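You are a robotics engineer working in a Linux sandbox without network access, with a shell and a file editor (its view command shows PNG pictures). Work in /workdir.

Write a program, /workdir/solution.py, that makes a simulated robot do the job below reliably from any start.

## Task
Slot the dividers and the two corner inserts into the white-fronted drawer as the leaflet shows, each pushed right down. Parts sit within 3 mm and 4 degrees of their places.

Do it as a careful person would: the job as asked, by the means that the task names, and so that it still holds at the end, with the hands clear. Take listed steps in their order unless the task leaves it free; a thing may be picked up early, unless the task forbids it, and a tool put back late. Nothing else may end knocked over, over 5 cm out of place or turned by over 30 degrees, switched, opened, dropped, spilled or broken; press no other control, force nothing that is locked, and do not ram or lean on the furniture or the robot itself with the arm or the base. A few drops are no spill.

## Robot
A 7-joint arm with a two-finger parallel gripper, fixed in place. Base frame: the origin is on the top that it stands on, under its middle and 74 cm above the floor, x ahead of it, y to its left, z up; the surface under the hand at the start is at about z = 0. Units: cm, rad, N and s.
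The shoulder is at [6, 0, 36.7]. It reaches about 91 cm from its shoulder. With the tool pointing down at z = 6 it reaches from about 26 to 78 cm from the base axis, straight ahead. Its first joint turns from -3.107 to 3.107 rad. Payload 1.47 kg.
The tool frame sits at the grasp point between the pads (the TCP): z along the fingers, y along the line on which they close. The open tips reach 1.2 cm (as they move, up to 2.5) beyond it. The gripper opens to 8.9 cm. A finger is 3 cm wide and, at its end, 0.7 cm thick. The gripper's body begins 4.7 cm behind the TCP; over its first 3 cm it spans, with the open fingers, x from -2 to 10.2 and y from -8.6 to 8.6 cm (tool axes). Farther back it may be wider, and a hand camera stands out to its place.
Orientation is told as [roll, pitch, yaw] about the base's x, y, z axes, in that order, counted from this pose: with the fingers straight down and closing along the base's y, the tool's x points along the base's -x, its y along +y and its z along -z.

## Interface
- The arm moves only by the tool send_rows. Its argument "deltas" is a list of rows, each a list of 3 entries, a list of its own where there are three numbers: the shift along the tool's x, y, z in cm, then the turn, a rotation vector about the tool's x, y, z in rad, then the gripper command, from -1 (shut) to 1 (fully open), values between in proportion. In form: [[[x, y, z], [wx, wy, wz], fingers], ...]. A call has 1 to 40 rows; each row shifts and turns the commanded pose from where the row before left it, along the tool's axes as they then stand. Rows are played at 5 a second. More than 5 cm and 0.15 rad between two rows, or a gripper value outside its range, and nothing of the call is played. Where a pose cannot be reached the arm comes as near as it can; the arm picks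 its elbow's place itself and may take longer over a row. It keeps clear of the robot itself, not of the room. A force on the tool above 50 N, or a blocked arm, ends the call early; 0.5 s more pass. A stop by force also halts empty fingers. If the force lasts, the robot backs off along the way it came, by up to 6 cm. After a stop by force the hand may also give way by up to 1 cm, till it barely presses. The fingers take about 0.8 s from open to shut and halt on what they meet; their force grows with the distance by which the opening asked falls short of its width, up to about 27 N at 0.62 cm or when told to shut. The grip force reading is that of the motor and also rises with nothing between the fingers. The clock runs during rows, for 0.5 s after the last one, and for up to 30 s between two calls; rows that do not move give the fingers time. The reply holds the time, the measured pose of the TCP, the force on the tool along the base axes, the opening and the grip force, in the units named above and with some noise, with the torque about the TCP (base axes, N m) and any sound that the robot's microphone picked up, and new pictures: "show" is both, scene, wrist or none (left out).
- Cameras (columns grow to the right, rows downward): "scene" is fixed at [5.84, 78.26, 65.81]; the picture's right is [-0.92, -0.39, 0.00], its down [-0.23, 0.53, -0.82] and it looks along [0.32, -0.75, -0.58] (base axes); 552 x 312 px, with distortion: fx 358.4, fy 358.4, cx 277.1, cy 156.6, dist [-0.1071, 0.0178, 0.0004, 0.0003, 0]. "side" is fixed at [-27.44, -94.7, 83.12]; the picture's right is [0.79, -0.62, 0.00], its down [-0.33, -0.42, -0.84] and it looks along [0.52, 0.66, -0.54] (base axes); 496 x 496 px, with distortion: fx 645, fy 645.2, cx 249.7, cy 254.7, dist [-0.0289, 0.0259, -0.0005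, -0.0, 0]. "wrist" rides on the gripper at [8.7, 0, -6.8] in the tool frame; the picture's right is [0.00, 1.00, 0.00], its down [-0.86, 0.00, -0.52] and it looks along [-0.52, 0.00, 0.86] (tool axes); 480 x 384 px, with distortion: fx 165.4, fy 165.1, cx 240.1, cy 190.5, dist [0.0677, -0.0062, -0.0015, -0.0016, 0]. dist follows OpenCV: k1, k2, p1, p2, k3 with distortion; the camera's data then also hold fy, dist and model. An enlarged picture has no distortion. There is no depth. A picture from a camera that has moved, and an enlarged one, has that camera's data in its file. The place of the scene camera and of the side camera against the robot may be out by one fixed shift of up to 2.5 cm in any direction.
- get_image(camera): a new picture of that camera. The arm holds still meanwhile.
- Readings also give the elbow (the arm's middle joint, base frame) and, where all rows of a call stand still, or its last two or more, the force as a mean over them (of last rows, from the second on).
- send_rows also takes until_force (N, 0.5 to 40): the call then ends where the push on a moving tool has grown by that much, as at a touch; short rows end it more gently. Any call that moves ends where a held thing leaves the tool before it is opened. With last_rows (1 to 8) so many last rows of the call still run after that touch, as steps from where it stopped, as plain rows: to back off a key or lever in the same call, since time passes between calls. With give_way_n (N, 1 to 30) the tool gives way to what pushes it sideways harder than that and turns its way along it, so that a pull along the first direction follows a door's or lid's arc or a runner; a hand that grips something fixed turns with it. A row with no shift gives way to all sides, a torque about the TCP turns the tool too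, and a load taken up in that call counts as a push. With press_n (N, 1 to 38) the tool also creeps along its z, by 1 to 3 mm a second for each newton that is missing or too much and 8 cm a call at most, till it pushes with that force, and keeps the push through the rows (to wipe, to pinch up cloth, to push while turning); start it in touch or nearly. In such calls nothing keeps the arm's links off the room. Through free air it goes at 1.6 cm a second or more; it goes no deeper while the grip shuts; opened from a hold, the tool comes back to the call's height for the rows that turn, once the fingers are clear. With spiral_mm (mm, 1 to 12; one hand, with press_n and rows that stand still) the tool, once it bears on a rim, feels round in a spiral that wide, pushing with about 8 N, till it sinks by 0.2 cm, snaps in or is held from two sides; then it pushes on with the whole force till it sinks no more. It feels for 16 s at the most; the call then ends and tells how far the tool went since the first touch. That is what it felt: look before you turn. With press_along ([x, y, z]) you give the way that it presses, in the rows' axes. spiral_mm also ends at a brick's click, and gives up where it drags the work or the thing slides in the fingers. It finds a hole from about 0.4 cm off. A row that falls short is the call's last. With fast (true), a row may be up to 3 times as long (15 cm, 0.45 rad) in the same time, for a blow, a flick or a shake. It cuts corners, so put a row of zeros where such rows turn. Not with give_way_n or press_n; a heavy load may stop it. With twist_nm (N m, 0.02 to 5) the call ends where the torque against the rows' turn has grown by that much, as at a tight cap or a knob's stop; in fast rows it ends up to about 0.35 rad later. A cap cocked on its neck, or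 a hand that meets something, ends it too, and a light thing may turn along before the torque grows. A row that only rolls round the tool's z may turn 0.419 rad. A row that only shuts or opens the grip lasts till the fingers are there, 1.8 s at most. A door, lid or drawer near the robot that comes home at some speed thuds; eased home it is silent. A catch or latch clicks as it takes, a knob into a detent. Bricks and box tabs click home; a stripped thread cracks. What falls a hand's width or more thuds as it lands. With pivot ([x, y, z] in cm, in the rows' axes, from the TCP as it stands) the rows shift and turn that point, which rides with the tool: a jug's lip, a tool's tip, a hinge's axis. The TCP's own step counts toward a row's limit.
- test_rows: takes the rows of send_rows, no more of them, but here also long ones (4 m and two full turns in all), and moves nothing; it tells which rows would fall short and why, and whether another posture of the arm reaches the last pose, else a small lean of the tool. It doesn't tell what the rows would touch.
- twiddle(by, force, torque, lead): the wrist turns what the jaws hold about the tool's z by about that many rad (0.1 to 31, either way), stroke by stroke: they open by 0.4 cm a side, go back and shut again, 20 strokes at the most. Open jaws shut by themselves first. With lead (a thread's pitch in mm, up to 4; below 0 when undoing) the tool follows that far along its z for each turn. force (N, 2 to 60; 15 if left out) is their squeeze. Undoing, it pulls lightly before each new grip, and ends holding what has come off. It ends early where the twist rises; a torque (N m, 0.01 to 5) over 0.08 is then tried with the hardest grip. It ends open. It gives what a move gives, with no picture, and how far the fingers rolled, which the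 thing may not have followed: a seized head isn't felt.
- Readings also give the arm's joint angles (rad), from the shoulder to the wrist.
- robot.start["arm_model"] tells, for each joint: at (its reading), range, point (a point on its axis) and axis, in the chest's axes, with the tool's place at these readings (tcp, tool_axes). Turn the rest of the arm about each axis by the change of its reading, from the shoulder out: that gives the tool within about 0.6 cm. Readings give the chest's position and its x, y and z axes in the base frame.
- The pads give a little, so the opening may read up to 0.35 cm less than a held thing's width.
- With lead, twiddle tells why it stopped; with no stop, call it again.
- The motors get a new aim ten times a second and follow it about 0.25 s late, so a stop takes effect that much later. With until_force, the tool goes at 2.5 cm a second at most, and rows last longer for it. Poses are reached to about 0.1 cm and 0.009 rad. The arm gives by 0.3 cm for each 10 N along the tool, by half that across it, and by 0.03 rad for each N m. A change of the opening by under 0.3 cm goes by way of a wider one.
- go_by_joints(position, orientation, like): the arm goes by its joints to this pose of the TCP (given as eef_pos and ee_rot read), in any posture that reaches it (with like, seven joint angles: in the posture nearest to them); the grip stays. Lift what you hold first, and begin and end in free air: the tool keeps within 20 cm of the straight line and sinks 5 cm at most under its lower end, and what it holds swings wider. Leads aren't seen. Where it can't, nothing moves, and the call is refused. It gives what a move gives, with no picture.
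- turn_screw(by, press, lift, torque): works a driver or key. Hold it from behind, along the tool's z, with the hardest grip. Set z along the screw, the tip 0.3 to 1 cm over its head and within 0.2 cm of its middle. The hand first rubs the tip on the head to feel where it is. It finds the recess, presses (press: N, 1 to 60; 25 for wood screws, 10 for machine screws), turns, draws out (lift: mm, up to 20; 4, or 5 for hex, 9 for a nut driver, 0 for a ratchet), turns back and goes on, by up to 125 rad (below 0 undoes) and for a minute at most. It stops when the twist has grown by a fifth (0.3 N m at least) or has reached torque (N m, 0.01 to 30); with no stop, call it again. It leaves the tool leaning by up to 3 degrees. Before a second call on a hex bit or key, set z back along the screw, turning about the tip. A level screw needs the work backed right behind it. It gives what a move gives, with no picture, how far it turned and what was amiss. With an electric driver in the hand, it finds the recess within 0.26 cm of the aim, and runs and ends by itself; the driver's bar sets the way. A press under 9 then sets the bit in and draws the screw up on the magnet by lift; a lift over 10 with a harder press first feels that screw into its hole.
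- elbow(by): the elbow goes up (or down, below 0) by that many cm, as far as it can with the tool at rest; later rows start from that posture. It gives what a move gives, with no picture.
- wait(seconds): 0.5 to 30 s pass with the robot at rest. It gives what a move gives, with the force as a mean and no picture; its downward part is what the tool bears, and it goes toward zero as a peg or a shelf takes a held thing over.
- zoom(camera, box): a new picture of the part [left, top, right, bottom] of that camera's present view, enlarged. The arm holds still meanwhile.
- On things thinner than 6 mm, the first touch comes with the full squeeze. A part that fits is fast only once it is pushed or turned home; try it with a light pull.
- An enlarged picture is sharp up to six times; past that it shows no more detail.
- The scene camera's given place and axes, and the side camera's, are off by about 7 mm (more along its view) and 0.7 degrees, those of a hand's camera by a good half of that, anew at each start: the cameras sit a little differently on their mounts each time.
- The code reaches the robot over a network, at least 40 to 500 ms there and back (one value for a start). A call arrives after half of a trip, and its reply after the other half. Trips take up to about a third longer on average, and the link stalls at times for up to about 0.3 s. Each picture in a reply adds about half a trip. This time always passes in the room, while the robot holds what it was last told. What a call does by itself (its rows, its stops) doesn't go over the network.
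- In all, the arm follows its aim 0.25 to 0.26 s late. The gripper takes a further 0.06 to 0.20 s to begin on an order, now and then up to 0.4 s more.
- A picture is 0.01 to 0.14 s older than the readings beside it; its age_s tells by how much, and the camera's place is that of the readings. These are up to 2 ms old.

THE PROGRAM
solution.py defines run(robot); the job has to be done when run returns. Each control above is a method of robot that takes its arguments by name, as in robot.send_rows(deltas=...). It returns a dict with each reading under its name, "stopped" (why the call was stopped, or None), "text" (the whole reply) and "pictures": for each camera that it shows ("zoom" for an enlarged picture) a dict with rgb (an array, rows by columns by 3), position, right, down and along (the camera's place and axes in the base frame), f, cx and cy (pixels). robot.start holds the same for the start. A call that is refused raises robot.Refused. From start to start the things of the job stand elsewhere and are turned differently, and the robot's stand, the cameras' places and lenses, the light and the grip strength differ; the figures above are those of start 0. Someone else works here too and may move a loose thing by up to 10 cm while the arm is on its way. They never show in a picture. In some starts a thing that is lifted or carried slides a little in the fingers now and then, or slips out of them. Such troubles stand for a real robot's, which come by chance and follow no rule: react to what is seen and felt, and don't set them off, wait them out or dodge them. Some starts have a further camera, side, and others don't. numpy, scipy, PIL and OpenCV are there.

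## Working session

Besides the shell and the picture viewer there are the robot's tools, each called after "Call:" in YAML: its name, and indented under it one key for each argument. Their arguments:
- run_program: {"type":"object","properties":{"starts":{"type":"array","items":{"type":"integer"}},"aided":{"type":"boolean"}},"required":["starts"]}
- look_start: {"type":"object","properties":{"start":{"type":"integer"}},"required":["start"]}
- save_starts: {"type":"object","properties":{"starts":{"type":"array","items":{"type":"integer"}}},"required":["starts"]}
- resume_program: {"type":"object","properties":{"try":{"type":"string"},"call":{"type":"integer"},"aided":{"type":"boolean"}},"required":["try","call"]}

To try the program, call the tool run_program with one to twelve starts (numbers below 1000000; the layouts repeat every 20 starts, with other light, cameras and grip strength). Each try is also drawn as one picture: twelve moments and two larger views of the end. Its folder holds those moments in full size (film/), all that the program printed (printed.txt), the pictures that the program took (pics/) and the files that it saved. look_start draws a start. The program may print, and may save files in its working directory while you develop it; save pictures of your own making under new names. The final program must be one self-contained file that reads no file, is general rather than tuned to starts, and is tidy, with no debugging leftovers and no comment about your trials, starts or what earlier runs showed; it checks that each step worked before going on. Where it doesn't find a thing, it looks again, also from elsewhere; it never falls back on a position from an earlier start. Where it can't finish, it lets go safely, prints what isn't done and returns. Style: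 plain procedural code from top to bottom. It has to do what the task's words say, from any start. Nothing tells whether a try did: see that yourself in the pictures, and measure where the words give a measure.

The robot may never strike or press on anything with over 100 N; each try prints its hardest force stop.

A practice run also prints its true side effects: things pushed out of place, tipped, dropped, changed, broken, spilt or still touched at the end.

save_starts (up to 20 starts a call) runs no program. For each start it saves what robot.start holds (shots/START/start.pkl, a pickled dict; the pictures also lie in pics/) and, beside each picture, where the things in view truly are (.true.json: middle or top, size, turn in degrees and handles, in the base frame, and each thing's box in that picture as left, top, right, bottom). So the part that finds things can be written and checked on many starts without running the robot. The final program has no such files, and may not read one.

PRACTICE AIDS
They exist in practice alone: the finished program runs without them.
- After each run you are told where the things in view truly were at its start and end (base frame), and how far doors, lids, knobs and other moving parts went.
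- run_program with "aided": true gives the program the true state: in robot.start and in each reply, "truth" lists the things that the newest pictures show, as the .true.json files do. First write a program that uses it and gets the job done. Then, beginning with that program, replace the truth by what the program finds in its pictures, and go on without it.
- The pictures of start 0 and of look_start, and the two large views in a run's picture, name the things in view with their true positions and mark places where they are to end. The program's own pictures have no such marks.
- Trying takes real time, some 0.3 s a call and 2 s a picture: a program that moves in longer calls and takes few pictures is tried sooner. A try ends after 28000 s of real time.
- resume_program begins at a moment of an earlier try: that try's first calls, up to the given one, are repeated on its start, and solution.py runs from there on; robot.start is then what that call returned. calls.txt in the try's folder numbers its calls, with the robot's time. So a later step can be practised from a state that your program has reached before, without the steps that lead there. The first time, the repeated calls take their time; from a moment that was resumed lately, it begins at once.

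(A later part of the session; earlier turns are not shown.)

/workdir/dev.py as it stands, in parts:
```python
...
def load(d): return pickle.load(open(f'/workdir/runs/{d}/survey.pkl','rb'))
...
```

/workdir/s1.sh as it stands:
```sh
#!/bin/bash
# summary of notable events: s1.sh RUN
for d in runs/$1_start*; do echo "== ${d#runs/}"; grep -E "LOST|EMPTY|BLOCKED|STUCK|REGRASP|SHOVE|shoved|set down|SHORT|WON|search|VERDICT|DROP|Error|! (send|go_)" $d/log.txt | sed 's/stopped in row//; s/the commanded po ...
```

Call:
run_program:
  starts: [86,87,88,89,90,91,92,93,94,95,96,97]
  aided: true

```text
start 86: the program ran to its end; ended at 683 s after 350 calls; force stops 0; side effects: none; picture: runs/030_start86/film.png
truly, at the start (base frame, cm): lengthwise divider middle [33.5, 14.8, 3.7], turned 0.0 degrees; lengthwise divider middle [33.5, 20.0, 3.7], turned 0.0 degrees; lengthwise divider middle [33.5, 25.2, 3.7], turned 0.0 degrees; long cross divider middle [33.5, -30.8, 3.7], turned 0.0 degrees; medium cross divider middle [26.7, -36.0, 3.7], turned 0.0 degrees; medium cross divider middle [26.7, -41.2, 3.7], turned 0.0 degrees; short cross divider middle [44.0, -36.0, 3.7], turned 0.0 degrees; short cross divider middle [44.0, -41.2, 3.7], turned 0.0 degrees; corner insert middle [46.5, 32.4, 4.0], turned -146.0 degrees; corner insert middle [41.4, -47.3, 4.0], turned 78.0 degrees; drawer leaflet middle [61.8, -8.0, 13.3], turned -90.0 degrees; maple drawer box middle [33.5, -8.0, 5.0], turned -90.0 degrees; drawer job board middle [33.5, -8.0, 1.0], turned -90.0 degrees
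truly, at the end (base frame, cm): lengthwise divider middle [34.3, -15.4, 4.5], turned 0.0 degrees; lengthwise divider middle [34.4, -8.0, 4.5], turned 0.0 degrees; lengthwise divider middle [34.3, -0.5, 4.5], turned 0.0 degrees; long cross divider middle [40.3, -8.0, 4.5], turned 90.0 degrees; medium cross divider middle [34.3, -1.0, 4.5], turned -90.0 degrees; medium cross divider middle [28.3, -15.0, 4.5], turned 90.0 degrees; short cross divider middle [28.4, 2.8, 4.5], turned -90.0 degrees; short cross divider middle [34.3, -18.7, 4.5], turned 90.0 degrees; corner insert middle [43.5, 3.3, 4.8], turned 90.0 degrees; corner insert middle [43.5, -19.2, 4.8], turned 92.0 degrees; maple drawer box middle [33.5, -8.0, 5.0], turned -90.0 degrees; drawer job board middle [33.5, -8.0, 1.0], turned -90.0 degrees; drawer leaflet middle [61.8, -8.0, 13.3], turned -90.0 degrees

start 87: the program ran to its end; ended at 673 s after 368 calls; force stops 0; side effects: none; picture: runs/030_start87/film.png
truly, at the start (base frame, cm): lengthwise divider middle [33.5, 14.8, 3.7], turned 0.0 degrees; lengthwise divider middle [33.5, 20.0, 3.7], turned 0.0 degrees; lengthwise divider middle [33.5, 25.2, 3.7], turned 0.0 degrees; long cross divider middle [33.5, -30.8, 3.7], turned 0.0 degrees; medium cross divider middle [26.7, -36.0, 3.7], turned 0.0 degrees; medium cross divider middle [26.7, -41.2, 3.7], turned 0.0 degrees; short cross divider middle [44.0, -36.0, 3.7], turned 0.0 degrees; short cross divider middle [44.0, -41.2, 3.7], turned 0.0 degrees; corner insert middle [45.3, 31.2, 4.0], turned 115.0 degrees; corner insert middle [38.5, -48.2, 4.0], turned 0.0 degrees; drawer leaflet middle [61.8, -8.0, 13.3], turned -90.0 degrees; maple drawer box middle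 [33.5, -8.0, 5.0], turned -90.0 degrees; drawer job board middle [33.5, -8.0, 1.0], turned -90.0 degrees
truly, at the end (base frame, cm): lengthwise divider middle [34.4, -15.5, 4.5], turned 0.0 degrees; lengthwise divider middle [34.3, -8.0, 4.5], turned 0.0 degrees; lengthwise divider middle [34.3, -0.5, 4.5], turned 0.0 degrees; long cross divider middle [40.3, -8.0, 4.5], turned 90.0 degrees; medium cross divider middle [34.3, -1.0, 4.5], turned -90.0 degrees; medium cross divider middle [28.3, -15.0, 4.5], turned 90.0 degrees; short cross divider middle [28.4, 2.8, 4.5], turned -90.0 degrees; short cross divider middle [34.4, -18.8, 4.5], turned 90.0 degrees; corner insert middle [43.5, 3.3, 4.8], turned 90.0 degrees; corner insert middle [43.5, -19.3, 4.8], turned -90.0 degrees; maple drawer box middle [33.5, -8.0, 5.0], turned -90.0 degrees; drawer job board middle [33.5, -8.0, 1.0], turned -90.0 degrees; drawer leaflet middle [61.8, -8.0, 13.3], turned -90.0 degrees

start 88: the program ran to its end; ended at 594 s after 312 calls; force stops 0; side effects: none; picture: runs/030_start88/film.png
truly, at the start (base frame, cm): lengthwise divider middle [33.5, 24.8, 3.7], turned 0.0 degrees; lengthwise divider middle [33.5, 30.0, 3.7], turned 0.0 degrees; lengthwise divider middle [33.5, 35.2, 3.7], turned 0.0 degrees; long cross divider middle [33.5, -20.8, 3.7], turned 0.0 degrees; medium cross divider middle [26.7, -26.0, 3.7], turned 0.0 degrees; medium cross divider middle [26.7, -31.2, 3.7], turned 0.0 degrees; short cross divider middle [44.0, -26.0, 3.7], turned 0.0 degrees; short cross divider middle [44.0, -31.2, 3.7], turned 0.0 degrees; corner insert middle [42.8, 42.9, 4.0], turned -70.0 degrees; corner insert middle [38.5, -38.2, 4.0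], turned 0.0 degrees; drawer leaflet middle [62.1, 2.5, 13.3], turned -89.0 degrees; maple drawer box middle [33.4, 2.0, 5.0], turned -90.0 degrees; drawer job board middle [33.5, 2.0, 1.0], turned -90.0 degrees
truly, at the end (base frame, cm): lengthwise divider middle [34.3, -5.5, 4.5], turned 0.0 degrees; lengthwise divider middle [34.4, 2.0, 4.5], turned 0.0 degrees; lengthwise divider middle [34.3, 9.6, 4.5], turned 0.0 degrees; long cross divider middle [40.3, 2.0, 4.5], turned 90.0 degrees; medium cross divider middle [34.3, 9.0, 4.5], turned -90.0 degrees; medium cross divider middle [28.3, -5.1, 4.5], turned 90.0 degrees; short cross divider middle [28.3, 12.9, 4.5], turned -90.0 degrees; short cross divider middle [34.3, -8.8, 4.5], turned 90.0 degrees; corner insert middle [43.5, 13.3, 4.8], turned -91.0 degrees; corner insert middle [43.6, -9.4, 4.8], turned 90.0 degrees; maple drawer box middle [33.5, 2.0, 5.0], turned -90.0 degrees; drawer job board middle [33.5, 2.0, 1.0], turned -90.0 degrees; drawer leaflet middle [62.1, 2.5, 13.3], turned -89.0 degrees

start 89: the program ran to its end; ended at 688 s after 322 calls; force stops 0; side effects: none; picture: runs/030_start89/film.png
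truly, at the start (base frame, cm): lengthwise divider middle [33.5, 24.8, 3.7], turned 0.0 degrees; lengthwise divider middle [33.5, 30.0, 3.7], turned 0.0 degrees; lengthwise divider middle [33.5, 35.2, 3.7], turned 0.0 degrees; long cross divider middle [33.5, -20.8, 3.7], turned 0.0 degrees; medium cross divider middle [26.7, -26.0, 3.7], turned 0.0 degrees; medium cross divider middle [26.7, -31.2, 3.7], turned 0.0 degrees; short cross divider middle [44.0, -26.0, 3.7], turned 0.0 degrees; short cross divider middle [44.0, -31.2, 3.7], turned 0.0 degrees; corner insert middle [45.4, 41.5, 4.0], turned 154.0 degrees; corner insert middle [35.6, -36.9, 4.0], turned -151.0 degrees; drawer leaflet middle [62.1, 2.5, 13.3], turned -90.0 degrees; maple drawer box middle [33.4, 2.0, 5.0], turned -90.0 degrees; drawer job board middle [33.5, 2.0, 1.0], turned -90.0 degrees
truly, at the end (base frame, cm): lengthwise divider middle [34.3, -5.5, 4.5], turned 0.0 degrees; lengthwise divider middle [34.3, 2.0, 4.5], turned 0.0 degrees; lengthwise divider middle [34.3, 9.5, 4.5], turned 0.0 degrees; long cross divider middle [40.3, 2.0, 4.5], turned 90.0 degrees; medium cross divider middle [34.4, 9.0, 4.5], turned -90.0 degrees; medium cross divider middle [28.4, -5.1, 4.5], turned 90.0 degrees; short cross divider middle [28.3, 12.7, 4.5], turned -90.0 degrees; short cross divider middle [34.4, -8.8, 4.5], turned 90.0 degrees; corner insert middle [43.6, 13.2, 4.8], turned 90.0 degrees; corner insert middle [43.4, -9.4, 4.8], turned -90.0 degrees; maple drawer box middle [33.5, 2.0, 5.0], turned -90.0 degrees; drawer job board middle [33.5, 2.0, 1.0], turned -90.0 degrees; drawer leaflet middle [62.1, 2.5, 13.3], turned -90.0 degrees

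start 90: the program ran to its end; ended at 688 s after 315 calls; force stops 0; side effects: none; picture: runs/030_start90/film.png
truly, at the start (base frame, cm): lengthwise divider middle [33.5, 4.8, 3.7], turned 0.0 degrees; lengthwise divider middle [33.5, 10.0, 3.7], turned 0.0 degrees; lengthwise divider middle [33.5, 15.2, 3.7], turned 0.0 degrees; long cross divider middle [33.5, -40.8, 3.7], turned 0.0 degrees; medium cross divider middle [26.7, -46.0, 3.7], turned 0.0 degrees; medium cross divider middle [26.7, -51.2, 3.7], turned 0.0 degrees; short cross divider middle [44.0, -46.0, 3.7], turned 0.0 degrees; short cross divider middle [44.0, -51.2, 3.7], turned 0.0 degrees; corner insert middle [35.2, 21.9, 4.0], turned 26.0 degrees; corner insert middle [36.2, -59.2, 4.0], turned -171.0 degrees; drawer leaflet middle [61.8, -18.0, 13.3], turned -90.0 degrees; maple drawer box middle [33.5, -18.0, 5.0], turned -90.0 degrees; drawer job board middle [33.5, -18.0, 1.0], turned -90.0 degrees
truly, at the end (base frame, cm): lengthwise divider middle [34.4, -25.5, 4.5], turned 0.0 degrees; lengthwise divider middle [34.3, -18.0, 4.5], turned 0.0 degrees; lengthwise divider middle [34.3, -10.5, 4.5], turned 0.0 degrees; long cross divider middle [40.3, -18.0, 4.5], turned 90.0 degrees; medium cross divider middle [34.3, -11.0, 4.5], turned -90.0 degrees; medium cross divider middle [28.3, -25.0, 4.5], turned 90.0 degrees; short cross divider middle [28.3, -7.2, 4.5], turned -90.0 degrees; short cross divider middle [34.4, -28.8, 4.5], turned 90.0 degrees; corner insert middle [43.6, -6.6, 4.8], turned -90.0 degrees; corner insert middle [43.6, -29.2, 4.8], turned -90.0 degrees; maple drawer box middle [33.5, -18.0, 5.0], turned -90.0 degrees; drawer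 job board middle [33.5, -18.0, 1.0], turned -90.0 degrees; drawer leaflet middle [61.8, -18.0, 13.3], turned -90.0 degrees

start 91: the program ran to its end; ended at 617 s after 317 calls; force stops 0; side effects: none; picture: runs/030_start91/film.png
truly, at the start (base frame, cm): lengthwise divider middle [33.5, 14.8, 3.7], turned 0.0 degrees; lengthwise divider middle [33.5, 20.0, 3.7], turned 0.0 degrees; lengthwise divider middle [33.5, 25.2, 3.7], turned 0.0 degrees; long cross divider middle [33.5, -30.8, 3.7], turned 0.0 degrees; medium cross divider middle [26.7, -36.0, 3.7], turned 0.0 degrees; medium cross divider middle [26.7, -41.2, 3.7], turned 0.0 degrees; short cross divider middle [44.0, -36.0, 3.7], turned 0.0 degrees; short cross divider middle [44.0, -41.2, 3.7], turned 0.0 degrees; corner insert middle [36.2, 31.7, 4.0], turned 73.0 degrees; corner insert middle [40.6, -47.4, 4.0], turned 13.0 degrees; maple drawer box middle [33.5, -8.0, 5.0], turned -90.0 degrees; drawer leaflet middle [62.5, -8.8, 13.3], turned -91.0 degrees
truly, at the end (base frame, cm): lengthwise divider middle [34.3, -15.5, 4.5], turned 0.0 degrees; lengthwise divider middle [34.4, -8.0, 4.5], turned 0.0 degrees; lengthwise divider middle [34.3, -0.5, 4.5], turned 0.0 degrees; long cross divider middle [40.3, -8.0, 4.5], turned 90.0 degrees; medium cross divider middle [34.3, -0.9, 4.5], turned -90.0 degrees; medium cross divider middle [28.3, -15.0, 4.5], turned 90.0 degrees; short cross divider middle [28.3, 2.8, 4.5], turned -90.0 degrees; short cross divider middle [34.4, -18.8, 4.5], turned 90.0 degrees; corner insert middle [43.5, 3.2, 4.8], turned 90.0 degrees; corner insert middle [43.6, -19.3, 4.8], turned 90.0 degrees; maple drawer box middle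 [33.5, -8.0, 5.0], turned -90.0 degrees; drawer job board middle [33.5, -8.0, 1.0], turned -90.0 degrees; drawer leaflet middle [62.5, -8.8, 13.3], turned -91.0 degrees

start 92: the program ran to its end; ended at 696 s after 341 calls; force stops 0; side effects: none; picture: runs/030_start92/film.png
truly, at the start (base frame, cm): lengthwise divider middle [33.5, 19.8, 3.7], turned 0.0 degrees; lengthwise divider middle [33.5, 25.0, 3.7], turned 0.0 degrees; lengthwise divider middle [33.5, 30.2, 3.7], turned 0.0 degrees; long cross divider middle [33.5, -25.8, 3.7], turned 0.0 degrees; medium cross divider middle [26.7, -31.0, 3.7], turned 0.0 degrees; medium cross divider middle [26.7, -36.2, 3.7], turned 0.0 degrees; short cross divider middle [44.0, -31.0, 3.7], turned 0.0 degrees; short cross divider middle [44.0, -36.2, 3.7], turned 0.0 degrees; corner insert middle [36.2, 38.6, 4.0], turned -167.0 degrees; corner insert middle [36.9, -41.5, 4.0], turned 161.0 degrees; maple drawer box middle [33.5, -3.0, 5.0], turned -90.0 degrees; drawer job board middle [33.5, -3.0, 1.0], turned -90.0 degrees; drawer leaflet middle [62.4, -4.3, 13.3], turned -89.0 degrees
truly, at the end (base frame, cm): lengthwise divider middle [34.3, -10.5, 4.5], turned 0.0 degrees; lengthwise divider middle [34.4, -3.0, 4.5], turned 0.0 degrees; lengthwise divider middle [34.3, 4.5, 4.5], turned 0.0 degrees; long cross divider middle [40.3, -3.0, 4.5], turned 90.0 degrees; medium cross divider middle [34.3, 4.0, 4.5], turned -90.0 degrees; medium cross divider middle [28.4, -10.0, 4.5], turned 90.0 degrees; short cross divider middle [28.3, 7.8, 4.5], turned -90.0 degrees; short cross divider middle [34.3, -13.8, 4.5], turned 90.0 degrees; corner insert middle [43.5, 8.3,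 4.8], turned -90.0 degrees; corner insert middle [43.6, -14.4, 4.8], turned -90.0 degrees; maple drawer box middle [33.5, -3.0, 5.0], turned -90.0 degrees; drawer job board middle [33.5, -3.0, 1.0], turned -90.0 degrees; drawer leaflet middle [62.4, -4.3, 13.3], turned -89.0 degrees

start 93: the program ran to its end; ended at 897 s after 429 calls; force stops 0; side effects: none; picture: runs/030_start93/film.png
truly, at the start (base frame, cm): lengthwise divider middle [33.5, 14.8, 3.7], turned 0.0 degrees; lengthwise divider middle [33.5, 20.0, 3.7], turned 0.0 degrees; lengthwise divider middle [33.5, 25.2, 3.7], turned 0.0 degrees; long cross divider middle [33.5, -30.8, 3.7], turned 0.0 degrees; medium cross divider middle [26.7, -36.0, 3.7], turned 0.0 degrees; medium cross divider middle [26.7, -41.2, 3.7], turned 0.0 degrees; short cross divider middle [44.0, -36.0, 3.7], turned 0.0 degrees; short cross divider middle [44.0, -41.2, 3.7], turned 0.0 degrees; corner insert middle [45.8, 32.2, 4.0], turned 48.0 degrees; corner insert middle [38.7, -49.2, 4.0], turned -44.0 degrees; maple drawer box middle [33.5, -8.0, 5.0], turned -90.0 degrees; drawer job board middle [33.5, -8.0, 1.0], turned -90.0 degrees; drawer leaflet middle [62.3, -7.5, 13.3], turned -89.0 degrees
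truly, at the end (base frame, cm): lengthwise divider middle [34.3, -15.5, 4.5], turned 0.0 degrees; lengthwise divider middle [34.3, -8.0, 4.5], turned 0.0 degrees; lengthwise divider middle [34.3, -0.5, 4.5], turned 0.0 degrees; long cross divider middle [40.3, -8.0, 4.5], turned 90.0 degrees; medium cross divider middle [34.3, -1.0, 4.5], turned -90.0 degrees; medium cross divider middle [28.3, -15.1, 4.5], turned 90.0 degrees; short cross divider middle [28.3, 2.8, 4.5], turned -90.0 degrees; short cross divider middle [34.3, -18.8, 4.5], turned 90.0 degrees; corner insert middle [43.5, 3.2, 4.8], turned 90.0 degrees; corner insert middle [43.5, -19.4, 4.8], turned 90.0 degrees; maple drawer box middle [33.5, -8.0, 5.0], turned -90.0 degrees; drawer job board middle [33.5, -8.0, 1.0], turned -90.0 degrees; drawer leaflet middle [62.3, -7.5, 13.3], turned -89.0 degrees

start 94: the program ran to its end; ended at 923 s after 468 calls; force stops 0; side effects: none; picture: runs/030_start94/film.png
truly, at the start (base frame, cm): lengthwise divider middle [33.5, 14.8, 3.7], turned 0.0 degrees; lengthwise divider middle [33.5, 20.0, 3.7], turned 0.0 degrees; lengthwise divider middle [33.5, 25.2, 3.7], turned 0.0 degrees; long cross divider middle [33.5, -30.8, 3.7], turned 0.0 degrees; medium cross divider middle [26.7, -36.0, 3.7], turned 0.0 degrees; medium cross divider middle [26.7, -41.2, 3.7], turned 0.0 degrees; short cross divider middle [44.0, -36.0, 3.7], turned 0.0 degrees; short cross divider middle [44.0, -41.2, 3.7], turned 0.0 degrees; corner insert middle [41.7, 30.9, 4.0], turned 85.0 degrees; corner insert middle [40.8, -50.0, 4.0], turned 12.0 degrees; maple drawer box middle [33.5, -8.0, 5.0], turned -90.0 degrees; drawer job board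 middle [33.5, -8.0, 1.0], turned -90.0 degrees; drawer leaflet middle [61.8, -8.0, 13.3], turned -90.0 degrees
truly, at the end (base frame, cm): lengthwise divider middle [34.4, -15.5, 4.5], turned -180.0 degrees; lengthwise divider middle [34.4, -8.0, 4.5], turned 0.0 degrees; lengthwise divider middle [34.4, -0.5, 4.5], turned 0.0 degrees; long cross divider middle [40.3, -8.0, 4.5], turned 90.0 degrees; medium cross divider middle [34.4, -1.0, 4.5], turned -90.0 degrees; medium cross divider middle [28.4, -15.0, 4.5], turned 90.0 degrees; short cross divider middle [28.4, 2.8, 4.5], turned -90.0 degrees; short cross divider middle [34.4, -18.8, 4.5], turned 90.0 degrees; corner insert middle [43.5, 3.3, 4.8], turned 90.0 degrees; corner insert middle [43.6, -19.2, 4.8], turned 90.0 degrees; maple drawer box middle [33.5, -8.0, 5.0], turned -90.0 degrees; drawer job board middle [33.5, -8.0, 1.0], turned -90.0 degrees; drawer leaflet middle [61.8, -8.0, 13.3], turned -90.0 degrees

start 95: the program ran to its end; ended at 909 s after 504 calls; force stops 0; side effects: none; picture: runs/030_start95/film.png
truly, at the start (base frame, cm): lengthwise divider middle [33.5, 14.8, 3.7], turned 0.0 degrees; lengthwise divider middle [33.5, 20.0, 3.7], turned 0.0 degrees; lengthwise divider middle [33.5, 25.2, 3.7], turned 0.0 degrees; long cross divider middle [33.5, -30.8, 3.7], turned 0.0 degrees; medium cross divider middle [26.7, -36.0, 3.7], turned 0.0 degrees; medium cross divider middle [26.7, -41.2, 3.7], turned 0.0 degrees; short cross divider middle [44.0, -36.0, 3.7], turned 0.0 degrees; short cross divider middle [44.0, -41.2, 3.7], turned 0.0 degrees; corner insert middle [37.0, 31.5, 4.0], turned 47.0 degrees; corner insert middle [38.5, -48.2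, 4.0], turned 0.0 degrees; drawer leaflet middle [61.8, -8.0, 13.3], turned -90.0 degrees; maple drawer box middle [33.5, -8.0, 5.0], turned -90.0 degrees; drawer job board middle [33.5, -8.0, 1.0], turned -90.0 degrees
truly, at the end (base frame, cm): lengthwise divider middle [34.4, -15.4, 4.5], turned 0.0 degrees; lengthwise divider middle [34.4, -7.9, 4.5], turned 0.0 degrees; lengthwise divider middle [34.4, -0.4, 4.5], turned 0.0 degrees; long cross divider middle [40.4, -7.8, 4.5], turned 90.0 degrees; medium cross divider middle [34.4, -0.9, 4.5], turned -89.0 degrees; medium cross divider middle [28.5, -14.9, 4.5], turned 90.0 degrees; short cross divider middle [28.3, 2.8, 4.5], turned -90.0 degrees; short cross divider middle [34.5, -18.6, 4.5], turned 90.0 degrees; corner insert middle [43.5, 3.5, 4.8], turned -90.0 degrees; corner insert middle [43.7, -19.1, 4.8], turned 90.0 degrees; maple drawer box middle [33.5, -7.8, 5.0], turned -90.0 degrees; drawer job board middle [33.5, -8.0, 1.0], turned -90.0 degrees; drawer leaflet middle [61.8, -8.0, 13.3], turned -90.0 degrees

start 96: the program ran to its end; ended at 1112 s after 638 calls; force stops 0; side effects: none; picture: runs/030_start96/film.png
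truly, at the start (base frame, cm): lengthwise divider middle [33.5, 14.8, 3.7], turned 0.0 degrees; lengthwise divider middle [33.5, 20.0, 3.7], turned 0.0 degrees; lengthwise divider middle [33.5, 25.2, 3.7], turned 0.0 degrees; long cross divider middle [33.5, -30.8, 3.7], turned 0.0 degrees; medium cross divider middle [26.7, -36.0, 3.7], turned 0.0 degrees; medium cross divider middle [26.7, -41.2, 3.7], turned 0.0 degrees; short cross divider middle [44.0, -36.0, 3.7], turned 0.0 degrees; short cross divider middle [44.0, -41.2, 3.7], turned 0.0 degrees; corner insert middle [44.6, 31.6, 4.0], turned 131.0 degrees; corner insert middle [35.5, -49.2, 4.0], turned 17.0 degrees; maple drawer box middle [33.5, -8.0, 5.0], turned -90.0 degrees; drawer job board middle [33.5, -8.0, 1.0], turned -90.0 degrees; drawer leaflet middle [62.0, -8.0, 13.3], turned -91.0 degrees
truly, at the end (base frame, cm): lengthwise divider middle [34.3, -15.5, 4.5], turned 0.0 degrees; lengthwise divider middle [34.4, -8.0, 4.5], turned 0.0 degrees; lengthwise divider middle [34.3, -0.4, 4.5], turned 0.0 degrees; long cross divider middle [40.3, -8.0, 4.5], turned 90.0 degrees; medium cross divider middle [34.3, -1.0, 4.5], turned -90.0 degrees; medium cross divider middle [28.3, -15.1, 4.5], turned 90.0 degrees; short cross divider middle [28.3, 2.9, 4.5], turned -90.0 degrees; short cross divider middle [34.3, -18.7, 4.5], turned 90.0 degrees; corner insert middle [43.6, 3.2, 4.8], turned 90.0 degrees; corner insert middle [43.5, -19.4, 4.8], turned 90.0 degrees; maple drawer box middle [33.5, -8.0, 5.0], turned -90.0 degrees; drawer job board middle [33.5, -8.0, 1.0], turned -90.0 degrees; drawer leaflet middle [62.0, -8.0, 13.3], turned -91.0 degrees

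start 97: the program ran to its end; ended at 665 s after 326 calls; force stops 0; side effects: none; picture: runs/030_start97/film.png
truly, at the start (base frame, cm): lengthwise divider middle [33.5, 9.8, 3.7], turned 0.0 degrees; lengthwise divider middle [33.5, 15.0, 3.7], turned 0.0 degrees; lengthwise divider middle [33.5, 20.2, 3.7], turned 0.0 degrees; long cross divider middle [33.5, -35.8, 3.7], turned 0.0 degrees; medium cross divider middle [26.7, -41.0, 3.7], turned 0.0 degrees; medium cross divider middle [26.7, -46.2, 3.7], turned 0.0 degrees; short cross divider middle [44.0, -41.0, 3.7], turned 0.0 degrees; short cross divider middle [44.0, -46.2, 3.7], turned 0.0 degrees; corner insert middle [38.5, 27.2, 4.0], turned 0.0 degrees; corner insert middle [38.5, -53.2, 4.0], turned 0.0 degrees; maple drawer box middle [33.5, -13.0, 5.0], turned -90.0 degrees; drawer job board middle [33.5, -13.0, 1.0], turned -90.0 degrees
truly, at the end (base frame, cm): lengthwise divider middle [34.4, -20.5, 4.5], turned 0.0 degrees; lengthwise divider middle [34.4, -13.0, 4.5], turned 0.0 degrees; lengthwise divider middle [34.3, -5.5, 4.5], turned 0.0 degrees; long cross divider middle [40.3, -13.0, 4.5], turned 90.0 degrees; medium cross divider middle [34.3, -6.0, 4.5], turned -90.0 degrees; medium cross divider middle [28.3, -20.1, 4.5], turned 90.0 degrees; short cross divider middle [28.3, -2.2, 4.5], turned -90.0 degrees; short cross divider middle [34.4, -23.8, 4.5], turned 89.0 degrees; corner insert middle [43.3, -1.6, 4.8], turned -90.0 degrees; corner insert middle [43.5, -24.3, 4.8], turned 90.0 degrees; maple drawer box middle [33.5, -13.0, 5.0], turned -90.0 degrees; drawer job board middle [33.5, -13.0, 1.0], turned -90.0 degrees; drawer leaflet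 middle [61.8, -13.0, 13.3], turned -90.0 degrees
```

```bash
cd /workdir; grep -hE "^  after" runs/030*/log.txt | awk -F'[][]' '{print $4}' | awk '{y=$2<0?-$2:$2; printf "%.2f ", y}'; echo; ./s1.sh 030 150 6
```

```text
0.27 0.08 0.39 0.23 0.20 0.32 0.24 0.39 0.22 0.20 0.30 0.31 0.27 0.34 0.21 0.38 0.24 0.30 0.26 0.12 0.43 0.26 0.21 0.26 0.36 0.20 
== 030_start86
     ! send_rows 243.1 [35.63, -30.71, 15.65] F [-0.2, -0.1, 0.8] op 0.0  7: the held thing left the tool; the commanded pose is  [] []
  LOST 0.0 [35.63, -30.71, 15.65] 243.1
  search 0 0.56 0.77 at [ 33.9 -30.8   3.7] ypr [0 0 1] err [-0.04  0.09  0.01] true yaw 0 tilt 0 268.2
VERDICT ok 682.8
== 030_start87
     ! send_rows 473.1 [40.8, -35.74, 16.63] F [0.5, 0.3, -0.3] op 0.03  25: the held thing left the tool; the commanded pose is [] ['heard: thud']
  LOST 0.03 [40.8, -35.74, 16.63] 473.1
  search 0 0.9 0.57 at [ 38.4 -48.6   4.5] ypr [-90  -4 178] err [-0.15 -0.09  0.49] true yaw 90 tilt 0 496.8
     ! send_rows 527.4 [45.27, -53.5, 20.56] F [1.0, 1.0, 0.6] op 8.87  ['row 26 (row 26: the arm is stretched; short by 0.3 cm and 0.035 rad)'] []
  search 1 1.3 0.43 at [ 38.6 -48.6   4. ] ypr [90  0  0] err [-0.03 -0.1   0.02] true yaw 90 tilt 0 527.4
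VERDICT ok 673.3
== 030_start88
VERDICT ok 593.4
== 030_start89
VERDICT ok 687.8
== 030_start90
VERDICT ok 687.5
== 030_start91
VERDICT ok 616.8
== 030_start92
  REGRASP
  set down -0.4 6.72
  search 0 1.3 0.56 at [32.3 36.   4.1] ypr [90  1  0] err [-0.05 -0.02  0.06] true yaw -90 tilt 0 616.1
VERDICT ok 695.2
== 030_start93
  WON'T GO
  set down 1.88 0.59
  search 0 0.81 0.6 at [ 43.2 -36.1   3.7] ypr [0 1 0] err [ 0.   -0.11  0.03] true yaw 0 tilt 0 500.8
     ! send_rows 545.4 [28.36, 3.42, 8.54] F [-0.4, -0.1, 0.0] op 0.59  8: the arm was blocked (arm near the robot's body); the [] []
     ! send_rows 546.6 [28.38, 3.44, 8.35] F [0.2, -0.2, 0.1] op 0.59  3: the arm was blocked (arm near the robot's body); the [] []
     ! send_rows 568.0 [28.24, 3.4, 9.04] F [-0.5, -0.1, -0.2] op 0.59  5: the arm was blocked (arm near the robot's body); the [] []
  WON'T GO
  set down 0.38 0.59
  search 0 0.81 0.56 at [ 44.1 -36.1   3.7] ypr [1 0 0] err [ 0.01 -0.07 -0.  ] true yaw 0 tilt 0 641.8
VERDICT ok 896.8
== 030_start94
  WON'T GO
  set down 1.15 0.58
  search 0 0.87 0.77 at [33.5 14.7  3.8] ypr [180   0   0] err [ 0.01 -0.08  0.08] true yaw 0 tilt 0 200.3
  WON'T GO
  set down 2.39 0.61
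  search 0 0.82 0.77 at [33.7 14.7  3.7] ypr [180   0   0] err [ 0.08 -0.07  0.03] true yaw 180 tilt 0 333.2
     ! send_rows 754.8 [45.65, -52.74, 20.45] F [-0.5, 0.0, -0.5] op 8.86  ['row 27 (row 27: the arm is stretched; short by 0.5 cm and 0.07 rad)'] []
  search 0 1.14 0.45 at [ 40.9 -50.1   4. ] ypr [-168    0    0] err [ 0.06 -0.07  0.05] true yaw 12 tilt 0 754.8
VERDICT ok 922.6
== 030_start95
     ! send_rows 284.8 [27.96, -37.32, 15.54] F [0.0, -0.2, 0.6] op 0.0  13: the held thing left the tool; the commanded pose is [] []
  LOST 0.0 [27.96, -37.32, 15.54] 284.8
  search 0 0.96 0.69 at [ 26.6 -35.2   2.3] ypr [-14   0  90] err [-0.04  0.01  0.12] true yaw -14 tilt 90 305.4
  search 1 0.92 0.68 at [ 26.6 -35.2   2.3] ypr [-14   0  91] err [-0.05  0.01  0.12] true yaw -14 tilt 90 340.9
  REGRASP
     ! send_rows 382.1 [33.8, -4.84, 12.94] F [0.0, -0.9, -0.4] op 0.0  7: the held thing left the tool; the commanded pose is  [] []
  LOST 0.0 [33.79, -4.94, 12.93] 383.0
  search 0 0.93 0.72 at [33.7 -7.5  7.6] ypr [-179    0   89] err [ 0.04 -0.03  0.12] true yaw -179 tilt 90 413.2
  REGRASP
  set down 0.06 5.49
  search 0 0.93 0.82 at [ 37.5 -23.6   8.3] ypr [ 0  0 90] err [-0.08  0.02  0.11] true yaw 0 tilt 90 484.7
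  REGRASP
  set down -0.02 0.63
  search 0 0.49 0.72 at [ 33.4 -30.8   3.7] ypr [0 0 0] err [-0.07 -0.04 -0.01] true yaw 0 tilt 0 556.2
  search 0 0.52 0.81 at [ 26.7 -41.7   3.8] ypr [ 0  0 14] err [-0.01  0.01  0.15] true yaw 0 tilt 14 626.6
VERDICT ok 908.5
== 030_start96
     ! send_rows 227.2 [35.69, -30.51, 15.63] F [-0.5, -0.1, -0.7] op 0.0  8: the held thing left the tool; the commanded pose is  [] []
  LOST 0.0 [35.69, -30.51, 15.63] 227.2
  search 0 0.95 0.69 at [ 35.4 -31.8   2.3] ypr [-3  0 91] err [-0.04 -0.02  0.05] true yaw -3 tilt 90 249.7
  search 1 0.92 0.6 at [ 35.4 -31.8   2.3] ypr [-3  0 91] err [-0.04 -0.01  0.07] true yaw -3 tilt 90 278.8
  REGRASP
  set down 0.2 5.53
  search 0 0.94 0.78 at [ 37.5 -23.6   8.3] ypr [  0   0 -89] err [-0.03  0.07  0.09] true yaw 180 tilt 90 351.9
  REGRASP
  set down 0.01 0.61
  search 0 0.76 0.61 at [ 33.8 -30.7   3.8] ypr [0 1 0] err [-0.03 -0.02  0.13] true yaw 0 tilt 0 428.0
     ! send_rows 540.9 [28.25, -40.12, 15.63] F [1.0, 0.5, 0.3] op 0.04  12: the held thing left the tool; the commanded pose is [] []
  LOST 0.04 [28.25, -40.12, 15.63] 540.9
  search 0 0.86 0.66 at [ 26.6 -40.2   2.2] ypr [ 22   0 -90] err [0.01 0.05 0.04] true yaw 22 tilt 90 560.7
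  search 1 0.82 0.58 at [ 26.6 -40.3   2.2] ypr [ 22   0 -90] err [-0.    0.03  0.03] true yaw 22 tilt 90 585.7
  REGRASP
  set down 0.24 5.47
  search 0 0.92 0.71 at [37.6  7.7  8.3] ypr [  0   0 -89] err [-0.04  0.07  0.1 ] true yaw 0 tilt 90 651.9
  REGRASP
  set down -0.09 0.59
  search 0 0.23 0.66 at [33.5 14.9  3.7] ypr [180   0   0] err [-0.06  0.03 -0.03] true yaw -180 tilt 0 733.2
  search 1 0.39 0.66 at [33.5 15.   3.8] ypr [-180   -1   -1] err [-0.08  0.08  0.1 ] true yaw -180 tilt 0 821.3
VERDICT ok 1112.2
== 030_start97
VERDICT ok 664.4
```

```bash
cd /workdir && sed -n '/^short/,/^teal/p' runs/030_start93/log.txt | grep -vE "confirm|drawer|neighbour" | cut -c1-170 | head -48; echo; sed -n '/^lengthwise/,/^long/p' runs/030_start94/log.txt | grep -vE "confirm|drawer|neighbour" | cut -c1-170 | head -36
```

```text
short 386.2
  hover 0.65 401.1 slant 0.0 grasp [-0.5   0.    2.05] 0.6 1.7999999999999998 to [28.4   2.77  4.5 ]
     ! elbow 420.7 [28.53, 3.51, 15.55] F [0.5, -0.8, 0.6] op 0.59  ['row 1'] []
  in hand at [28.5  3.  13.5] ypr [-90   0   0] err [ 0.03 -0.2   1.43] true yaw -90 tilt 0
  sink 5 3.12 [0.02, -0.04, -0.01]
  sink 5 2.68 [-0.01, -0.02, 0.01]
  sink 5 2.6 [0.01, 0.0, 0.02]
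  sink 5 2.52 [0.02, 0.03, 0.01]
  sink 5 2.44 [-0.01, 0.01, -0.02]
  WON'T GO
  set down 1.88 0.59
short 473.3
  search 0 0.81 0.6 at [ 43.2 -36.1   3.7] ypr [0 1 0] err [ 0.   -0.11  0.03] true yaw 0 tilt 0 500.8
  hover 0.62 515.0 slant 1.0 grasp [-0.5   0.    2.05] 0.6 1.7999999999999998 to [28.33  2.74  4.5 ]
     ! elbow 535.3 [28.17, 3.4, 15.61] F [0.1, 0.2, 0.4] op 0.59  ['row 1'] []
  in hand at [28.2  2.8 13.6] ypr [-90   0   0] err [-0.03  0.02  0.06] true yaw -90 tilt 0
  sink 2.5 0.0 [0.02, 0.01, 0.01]
     ! send_rows 545.4 [28.36, 3.42, 8.54] F [-0.4, -0.1, 0.0] op 0.59 stopped in row 8: the arm was blocked (arm near the robot's body); the [] []
     ! send_rows 546.6 [28.38, 3.44, 8.35] F [0.2, -0.2, 0.1] op 0.59 stopped in row 3: the arm was blocked (arm near the robot's body); the [] []
  sink 8 1.9 [-0.03, 0.02, 0.05]
  sink 2.5 0.05 [-0.02, 0.0, 0.0]
  sink 8 2.51 [0.02, -0.01, -0.01]
  sink 2.5 0.13 [-0.03, 0.07, 0.0]
     ! send_rows 568.0 [28.24, 3.4, 9.04] F [-0.5, -0.1, -0.2] op 0.59 stopped in row 5: the arm was blocked (arm near the robot's body); the [] []
  sink 8 2.59 [0.01, 0.01, 0.01]
  sink 2.5 0.02 [0.0, 0.0, 0.0]
  sink 8 2.26 [0.01, 0.01, 0.01]
  sink 5 0.65 [-0.03, 0.04, 0.01]
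  WON'T GO
  set down 0.38 0.59
short 614.2
  search 0 0.81 0.56 at [ 44.1 -36.1   3.7] ypr [1 0 0] err [ 0.01 -0.07 -0.  ] true yaw 0 tilt 0 641.8
  hover 0.65 657.3 slant 0.0 grasp [-2.    0.    2.05] 0.6 1.7999999999999998 to [28.32  2.73  4.5 ]
     ! elbow 677.0 [28.17, 4.88, 15.63] F [1.1, -0.5, -0.4] op 0.61  ['row 1'] []
  in hand at [28.2  2.8 13.6] ypr [-90   0   0] err [-0.02 -0.02  0.06] true yaw -90 tilt 0
  sink 2.5 0.01 [-0.02, 0.0, 0.0]
  sink 4 0.1 [0.04, 0.01, -0.02]
  pressed -0.04 697.4
short 697.4
  hover 0.12 710.6 slant 0.0 grasp [-0.5   0.    2.05] 0.6 1.7999999999999998 to [ 34.34 -18.88   4.5 ]
  in hand at [ 34.2 -19.1  13.6] ypr [90  0  0] err [0.03 0.08 0.03] true yaw 90 tilt 0
  sink 2.5 0.05 [-0.01, 0.03, -0.07]
  sink 4 0.12 [-0.02, 0.0, 0.02]
  pressed -0.05 747.8
teal 747.8

lengthwise 55.7
  hover 0.16 90.8 slant 0.0 grasp [0.   0.   2.05] 0.6 1.7999999999999998 to [ 34.37 -15.53   4.5 ]
  in hand at [ 34.4 -15.6  13.6] ypr [180   0   0] err [ 0.08 -0.01  1.25] true yaw 0 tilt 0
  sink 2.5 0.04 [0.01, -0.01, 0.02]
  sink 8 1.25 [-0.03, 0.18, 0.01]
  sink 2.5 0.05 [-0.03, 0.0, 0.0]
  sink 8 1.26 [0.0, -0.02, 0.01]
  sink 5 0.69 [0.07, -0.14, -0.01]
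  sink 5 0.56 [0.06, 0.08, 0.01]
  sink 5 1.12 [0.03, -0.05, -0.05]
  WON'T GO
  set down 1.15 0.58
lengthwise 172.3
  search 0 0.87 0.77 at [33.5 14.7  3.8] ypr [180   0   0] err [ 0.01 -0.08  0.08] true yaw 0 tilt 0 200.3
  hover 0.13 216.3 slant 1.0 grasp [0.   0.   2.05] 0.6 1.7999999999999998 to [ 34.33 -15.52   4.5 ]
  in hand at [ 34.  -15.5  13.7] ypr [180   0   0] err [ 0.04 -0.01  2.42] true yaw 0 tilt 1
  sink 5 0.12 [0.02, -0.05, 0.02]
  sink 8 2.5 [-0.02, 0.02, 0.05]
  sink 5 0.88 [-0.01, 0.05, 0.0]
  sink 2.5 0.25 [0.03, -0.04, 0.02]
  sink 8 2.5 [-0.01, -0.09, -0.03]
  sink 5 1.42 [0.0, 0.08, 0.01]
  sink 5 1.86 [0.03, -0.27, -0.03]
  WON'T GO
  set down 2.39 0.61
lengthwise 297.6
  search 0 0.82 0.77 at [33.7 14.7  3.7] ypr [180   0   0] err [ 0.08 -0.07  0.03] true yaw 180 tilt 0 333.2
  hover 0.18 349.0 slant 0.0 grasp [0.   0.   2.05] 0.6 1.7999999999999998 to [ 34.34 -15.52   4.5 ]
  in hand at [ 34.1 -15.5  13.5] ypr [180   0   0] err [0.04 0.04 0.1 ] true yaw 180 tilt 0
  sink 2.5 0.03 [0.0, 0.0, 0.02]
  sink 4 0.14 [0.02, -0.04, 0.04]
  pressed -0.04 382.6
lengthwise 382.6
  hover 0.1 394.2 slant 0.0 grasp [0.   0.   2.05] 0.6 1.7999999999999998 to [34.33 -8.05  4.5 ]
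  in hand at [34.1 -8.3 13.8] ypr [180   0   0] err [ 0.04  0.03 -0.  ] true yaw 0 tilt 0
  sink 2.5 0.11 [0.03, 0.0, -0.02]
```

```bash
cd /workdir && cat > t51.py <<'E'
import pickle,sys,numpy as np
L=pickle.load(open(f'runs/{sys.argv[1]}/log.pkl','rb'));a,b=map(float,sys.argv[2:4])
for r in L:
    if 'joint angles' in r and a<r.get('time',0)<b and r['call'] not in('get_image','zoom'): print(r['call'][:5],r['time'],r['eef_pos'],np.round(r['joint angles'],2),np.round(r.get('elbow')),r['args'].get('until_force',''),(r['stopped'] or '')[17:50],[r[k] for k in r if k.startswith('out of')] or '')
E
python3 t51.py 030_start93 510 572; python3 t51.py 030_start93 655 700
```

```text
go_by 510.5 [43.62, -37.69, 17.14] [-1.77  1.06  1.28  1.73 -0.92  1.32 -1.02] [  6. -27.  50.]   
go_by 512.6 [42.79, -36.19, 16.01] [-1.9   1.11  1.39  1.95 -1.18  1.25 -0.06] [  2. -27.  49.]   
send_ 515.0 [42.79, -36.2, 16.0] [-1.89  1.11  1.39  1.95 -1.18  1.26 -0.06] [  2. -27.  49.]   
send_ 518.4 [42.74, -36.09, 10.17] [-1.85  1.18  1.27  1.95 -1.28  1.17 -0.03] [  3. -28.  47.] 6  
send_ 521.4 [42.64, -36.0, 5.79] [-1.82  1.24  1.19  1.93 -1.36  1.11 -0.  ] [  4. -29.  44.] 4  
send_ 523.4 [42.64, -36.03, 5.8] [-1.82  1.24  1.19  1.93 -1.36  1.11 -0.  ] [  4. -29.  44.]   
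send_ 525.2 [42.63, -36.12, 7.24] [-1.83  1.21  1.21  1.94 -1.33  1.13 -0.02] [  4. -28.  45.] 15  
send_ 534.1 [28.17, 3.4, 15.62] [-0.3  -0.61  0.64  3.07  0.59  0.67  1.33] [-6.  7. 63.]   
elbow 535.3 [28.17, 3.4, 15.61] [-0.23 -0.59  0.55  3.08  0.51  0.65  1.39] [-5.  6. 63.]   ['row 1']
send_ 538.6 [28.15, 3.43, 13.06] [-0.24 -0.43  0.58  3.09  0.53  0.48  1.38] [-1.  5. 65.] 2  
send_ 539.8 [28.3, 3.41, 13.08] [-0.25 -0.42  0.58  3.08  0.53  0.47  1.38] [-1.  5. 65.] 2  
send_ 543.0 [28.35, 3.42, 10.95] [-0.28 -0.26  0.61  3.08  0.52  0.32  1.38] [ 4.  4. 66.] 2.5  
send_ 545.4 [28.36, 3.42, 8.54] [-0.38 -0.08  0.67  3.08  0.4   0.13  1.46] [ 9.  2. 66.] 4  the arm was blocked (arm near th 
send_ 546.6 [28.38, 3.44, 8.35] [-0.4  -0.06  0.68  3.08  0.37  0.12  1.48] [ 9.  2. 66.] 8  the arm was blocked (arm near th 
send_ 549.0 [28.29, 3.31, 13.61] [-0.25 -0.46  0.58  3.08  0.53  0.51  1.38] [-2.  5. 65.]   
send_ 550.4 [28.33, 3.03, 13.19] [-0.26 -0.43  0.58  3.08  0.52  0.48  1.36] [-1.  5. 65.] 2  
send_ 553.8 [28.26, 3.11, 11.0] [-0.28 -0.27  0.61  3.09  0.52  0.32  1.37] [ 3.  4. 66.] 2.5  
send_ 556.0 [28.31, 3.11, 9.23] [-0.34 -0.13  0.64  3.08  0.47  0.19  1.4 ] [ 7.  3. 66.] 4  the force on the tool changed by 
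send_ 557.4 [28.34, 3.15, 8.96] [-0.37 -0.11  0.66  3.08  0.43  0.16  1.43] [ 8.  3. 67.] 8  the force on the tool changed by 
send_ 559.6 [28.24, 3.08, 13.64] [-0.25 -0.46  0.57  3.09  0.52  0.51  1.38] [-2.  5. 65.]   
send_ 561.2 [28.27, 3.54, 13.17] [-0.25 -0.43  0.59  3.08  0.53  0.48  1.39] [-1.  5. 65.] 2  
send_ 564.6 [28.29, 3.61, 11.08] [-0.28 -0.28  0.62  3.08  0.52  0.33  1.4 ] [ 3.  4. 66.] 2.5  
send_ 566.3 [28.26, 3.5, 10.09] [-0.3  -0.2   0.64  3.09  0.5   0.25  1.41] [ 5.  3. 66.] 4  the force on the tool changed by 
send_ 568.0 [28.24, 3.4, 9.04] [-0.35 -0.12  0.66  3.08  0.44  0.17  1.44] [ 8.  3. 66.] 8  the arm was blocked (arm near th 
send_ 570.2 [28.34, 3.58, 13.52] [-0.24 -0.45  0.59  3.08  0.52  0.5   1.4 ] [-2.  5. 65.]   
send_ 571.8 [28.34, 2.84, 13.19] [-0.27 -0.43  0.58  3.09  0.52  0.48  1.38] [-1.  5. 65.] 2  
send_ 657.3 [42.12, -36.08, 16.01] [-0.63  0.38 -0.16  2.07  0.09  0.7  -0.86] [ 18. -10.  62.]   
send_ 661.5 [42.16, -36.21, 10.32] [-0.65  0.51 -0.14  2.07  0.12  0.57 -0.88] [ 21. -12.  59.] 6  
send_ 664.3 [42.04, -36.08, 5.76] [-0.66  0.62 -0.12  2.06  0.14  0.47 -0.9 ] [ 22. -14.  58.] 4  
send_ 666.3 [42.06, -36.06, 5.76] [-0.66  0.62 -0.11  2.06  0.14  0.47 -0.9 ] [ 22. -14.  57.]   
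send_ 667.9 [42.08, -36.15, 7.18] [-0.66  0.58 -0.12  2.07  0.14  0.5  -0.89] [ 22. -13.  58.] 15  
send_ 675.9 [28.17, 4.88, 15.63] [ 0.2  -0.52  0.02  3.09  0.02  0.58  1.77] [-4. -2. 65.]   
elbow 677.0 [28.17, 4.88, 15.63] [ 0.2  -0.52  0.02  3.09  0.02  0.58  1.77] [-4. -2. 65.]   ['row 1']
send_ 680.4 [28.33, 4.88, 13.2] [ 0.2  -0.38  0.03  3.09  0.03  0.43  1.76] [ 0. -1. 66.] 2  
send_ 683.8 [28.33, 4.76, 10.97] [ 0.19 -0.24  0.03  3.09  0.03  0.28  1.76] [ 4.  0. 66.] 2.5  
send_ 687.3 [28.25, 4.86, 6.56] [ 0.19  0.08  0.02  3.06  0.01 -0.    1.78] [13.  2. 66.] 4 : the force on the tool changed b 
send_ 689.3 [28.26, 4.86, 6.56] [ 0.2   0.08  0.02  3.06  0.01 -0.    1.78] [13.  2. 66.]   
send_ 690.7 [28.26, 4.76, 11.07] [ 0.19 -0.24  0.03  3.1   0.03  0.29  1.76] [ 4. -0. 66.]   
send_ 692.7 [28.28, 4.76, 11.07] [ 0.19 -0.24  0.03  3.1   0.03  0.29  1.76] [ 4. -0. 66.]   
send_ 693.9 [28.27, 3.21, 11.05] [ 0.15 -0.25 -0.    3.11  0.01  0.29  1.7 ] [ 4. -0. 67.]   
send_ 696.0 [28.28, 3.24, 9.63] [ 0.14 -0.15  0.    3.1   0.01  0.19  1.7 ] [ 7.  0. 66.] 8  the force on the tool changed by 
send_ 697.4 [28.23, 3.15, 14.53] [ 0.14 -0.48  0.01  3.1   0.01  0.52  1.7 ] [-3. -1. 65.]   
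send_ 698.4 [28.17, 3.15, 15.92] [ 0.13 -0.56  0.01  3.09  0.01  0.61  1.7 ] [-5. -1. 64.]   
```

```bash
cd /workdir && sed -n '/^short/,$p' runs/024_start59/log.txt | grep -vE "confirm|drawer|neighbour" | cut -c1-150 | head -24; echo; grep -c "arm was blocked" runs/0[23]*/log.txt | grep -v ":0"; echo; grep -h -A1 "in hand" runs/02[2-9]*/log.txt runs/03*/log.txt | grep -v "cup in" | awk '/^  in hand/{l=$0; split($0,a,"err \\["); split(a[2],b,"]"); split(b[1],c," "); t=$NF; if (c[1]^2+c[2]^2+c[3]^2>0.16 || t>2) print l}' | cut -c1-140
```

```text
short 610.6
  hover 0.5 627.6 slant 0.0 grasp [1.   0.   2.05] 0.6 1.7999999999999998 to [28.42 -7.25  4.45]
     ! elbow 645.3 [28.27, -8.2, 15.66] F [0.1, -0.1, -0.6] op 0.6  ['row 1'] []
  in hand at [28.3 -7.2 13.7] ypr [-90   0   0] err [-0.03 -0.5   0.17] true yaw -90 tilt 0
  entry 0 5 1.68 [0.07, -0.03, -0.05]
  down 8 2.42
  pressed 1.42 671.2
short 671.2
     ! refused [ 30.14 -16.2   20.5 ] [ 0.88  0.38 -1.96  2.64 -2.15 -0.76  1.29] [ 0.65 -0.07 -1.33  2.59 -1.26  0.13  1.23] it found no way there; n
  search 0 0.18 0.42 at [ 27.7 -16.5   4.8] ypr [ 1  2 -4] err [-0.01 -0.22  0.33] true yaw 1 tilt 0 711.5
  search 1 0.04 0.36 at [ 29.4 -16.7   4.5] ypr [ 1  0 -9] err [ 1.69 -0.42 -0.04] true yaw 1 tilt 0 835.4
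  search 2 0.09 0.0 at [ 19.  -64.2   5.1] ypr [-144   49  -61] err [-25.04 -12.98   1.42] true yaw 0 tilt 0 954.3
  search 3 0.16 0.0 at [ 17.7 -64.7   4.7] ypr [  38  -48 -120] err [-26.34 -13.48   1.01] true yaw 0 tilt 0 1077.1
  search 4 0.06 0.0 at [ 40.4 -15.    4.5] ypr [ 91  -2 180] err [12.72  1.26  0.01] true yaw 1 tilt 0 1199.3
  search 5 0.04 0.0 at [ 49.  -51.5   7. ] ypr [-150   87   91] err [ 4.96 -0.34  3.31] true yaw 0 tilt 0 1320.4
     ! send_rows 1409.8 [45.72, -64.27, 20.3] F [0.8, 0.8, -0.2] op 8.82  ['row 3 (row 3: the arm is stretched; short by 0.4 cm and 0.0 rad)'] []
     ! send_rows 1424.9 [43.12, -64.01, 20.53] F [0.5, 0.5, -0.2] op 8.82  ['row 16 (row 16: the arm is stretched; short by 0.3 cm and 0.087 rad)'] []
  search 6 0.06 0.0 at [ 29.3 -24.7  11.8] ypr [ 46 -36 -32] err [ 1.61 -8.38  7.3 ] true yaw 1 tilt 0 1424.9
STUCK the short part can't be found
VERDICT [('short', (array([-0.7 , -9.1 ,  0.05]), 0)), ('short', (array([-6.7 , 12.5 ,  0.05]), 0)), ('teal', (array([ -5.05, -28.8 ,  -0.8 ]), 0)), (
end None

runs/022_start33/log.txt:2
runs/022_start36/log.txt:2
runs/022_start37/log.txt:2
runs/022_start43/log.txt:2
runs/024_start58/log.txt:2
runs/030_start93/log.txt:3

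  in hand at [34.2 -0.9 13.5] ypr [-90   0   0] err [ 0.03 -0.01  0.14] true yaw -90 tilt 3
  in hand at [43.4 -9.3 14.1] ypr [-90   0   0] err [-0.03 -0.04 -0.41] true yaw -90 tilt 1
  in hand at [34.4 -0.8 13.5] ypr [-90   0   0] err [-0.05 -0.03  0.21] true yaw -90 tilt 3
  in hand at [ 34.3 -10.7  13.6] ypr [-90   0   0] err [0.03 0.15 1.33] true yaw -90 tilt 0
  in hand at [34.4 -1.  13.6] ypr [-90   0   0] err [ 0.04 -0.01  0.19] true yaw -90 tilt 3
  in hand at [43.6  3.3 14.2] ypr [90  0  0] err [0.06 2.81 0.26] true yaw -90 tilt 3
  in hand at [34.3 -0.6 13.6] ypr [-180    0    0] err [0.07 0.02 1.01] true yaw 0 tilt 0
  in hand at [40.3 -7.9 13.7] ypr [90  0  0] err [-0.02  0.06  0.26] true yaw -90 tilt 5
  in hand at [28.3 -7.2 13.7] ypr [-90   0   0] err [-0.03 -0.5   0.17] true yaw -90 tilt 0
  in hand at [ 34.4 -28.8  13.5] ypr [90  0  0] err [-0.07 -0.15  2.22] true yaw 90 tilt 1
  in hand at [ 34.4 -23.7  13.9] ypr [90  0  0] err [0.01 4.5  1.27] true yaw -91 tilt 96
  in hand at [ 28.1 -14.9  13.4] ypr [90  0  0] err [-0.03 -0.12  1.33] true yaw 90 tilt 0
  in hand at [40.3  2.2 13.5] ypr [90  0  0] err [0.05 0.04 0.21] true yaw 90 tilt 3
  in hand at [ 40.2 -18.   13.5] ypr [90  0  0] err [-0.03 -0.05  1.11] true yaw 90 tilt 0
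  in hand at [28.5  3.  13.5] ypr [-90   0   0] err [ 0.03 -0.2   1.43] true yaw -90 tilt 0
  in hand at [ 34.4 -15.6  13.6] ypr [180   0   0] err [ 0.08 -0.01  1.25] true yaw 0 tilt 0
  in hand at [ 34.  -15.5  13.7] ypr [180   0   0] err [ 0.04 -0.01  2.42] true yaw 0 tilt 1
  in hand at [40.4 -8.  13.5] ypr [90  0  0] err [-0.    0.03  0.2 ] true yaw 90 tilt 4
  in hand at [ 43.3 -19.2  14. ] ypr [90  0  0] err [ 0.01  0.06 -0.82] true yaw 90 tilt 0
  in hand at [43.5  3.6 14. ] ypr [90  0  0] err [-0.05  0.02 -0.54] true yaw 90 tilt 0
```

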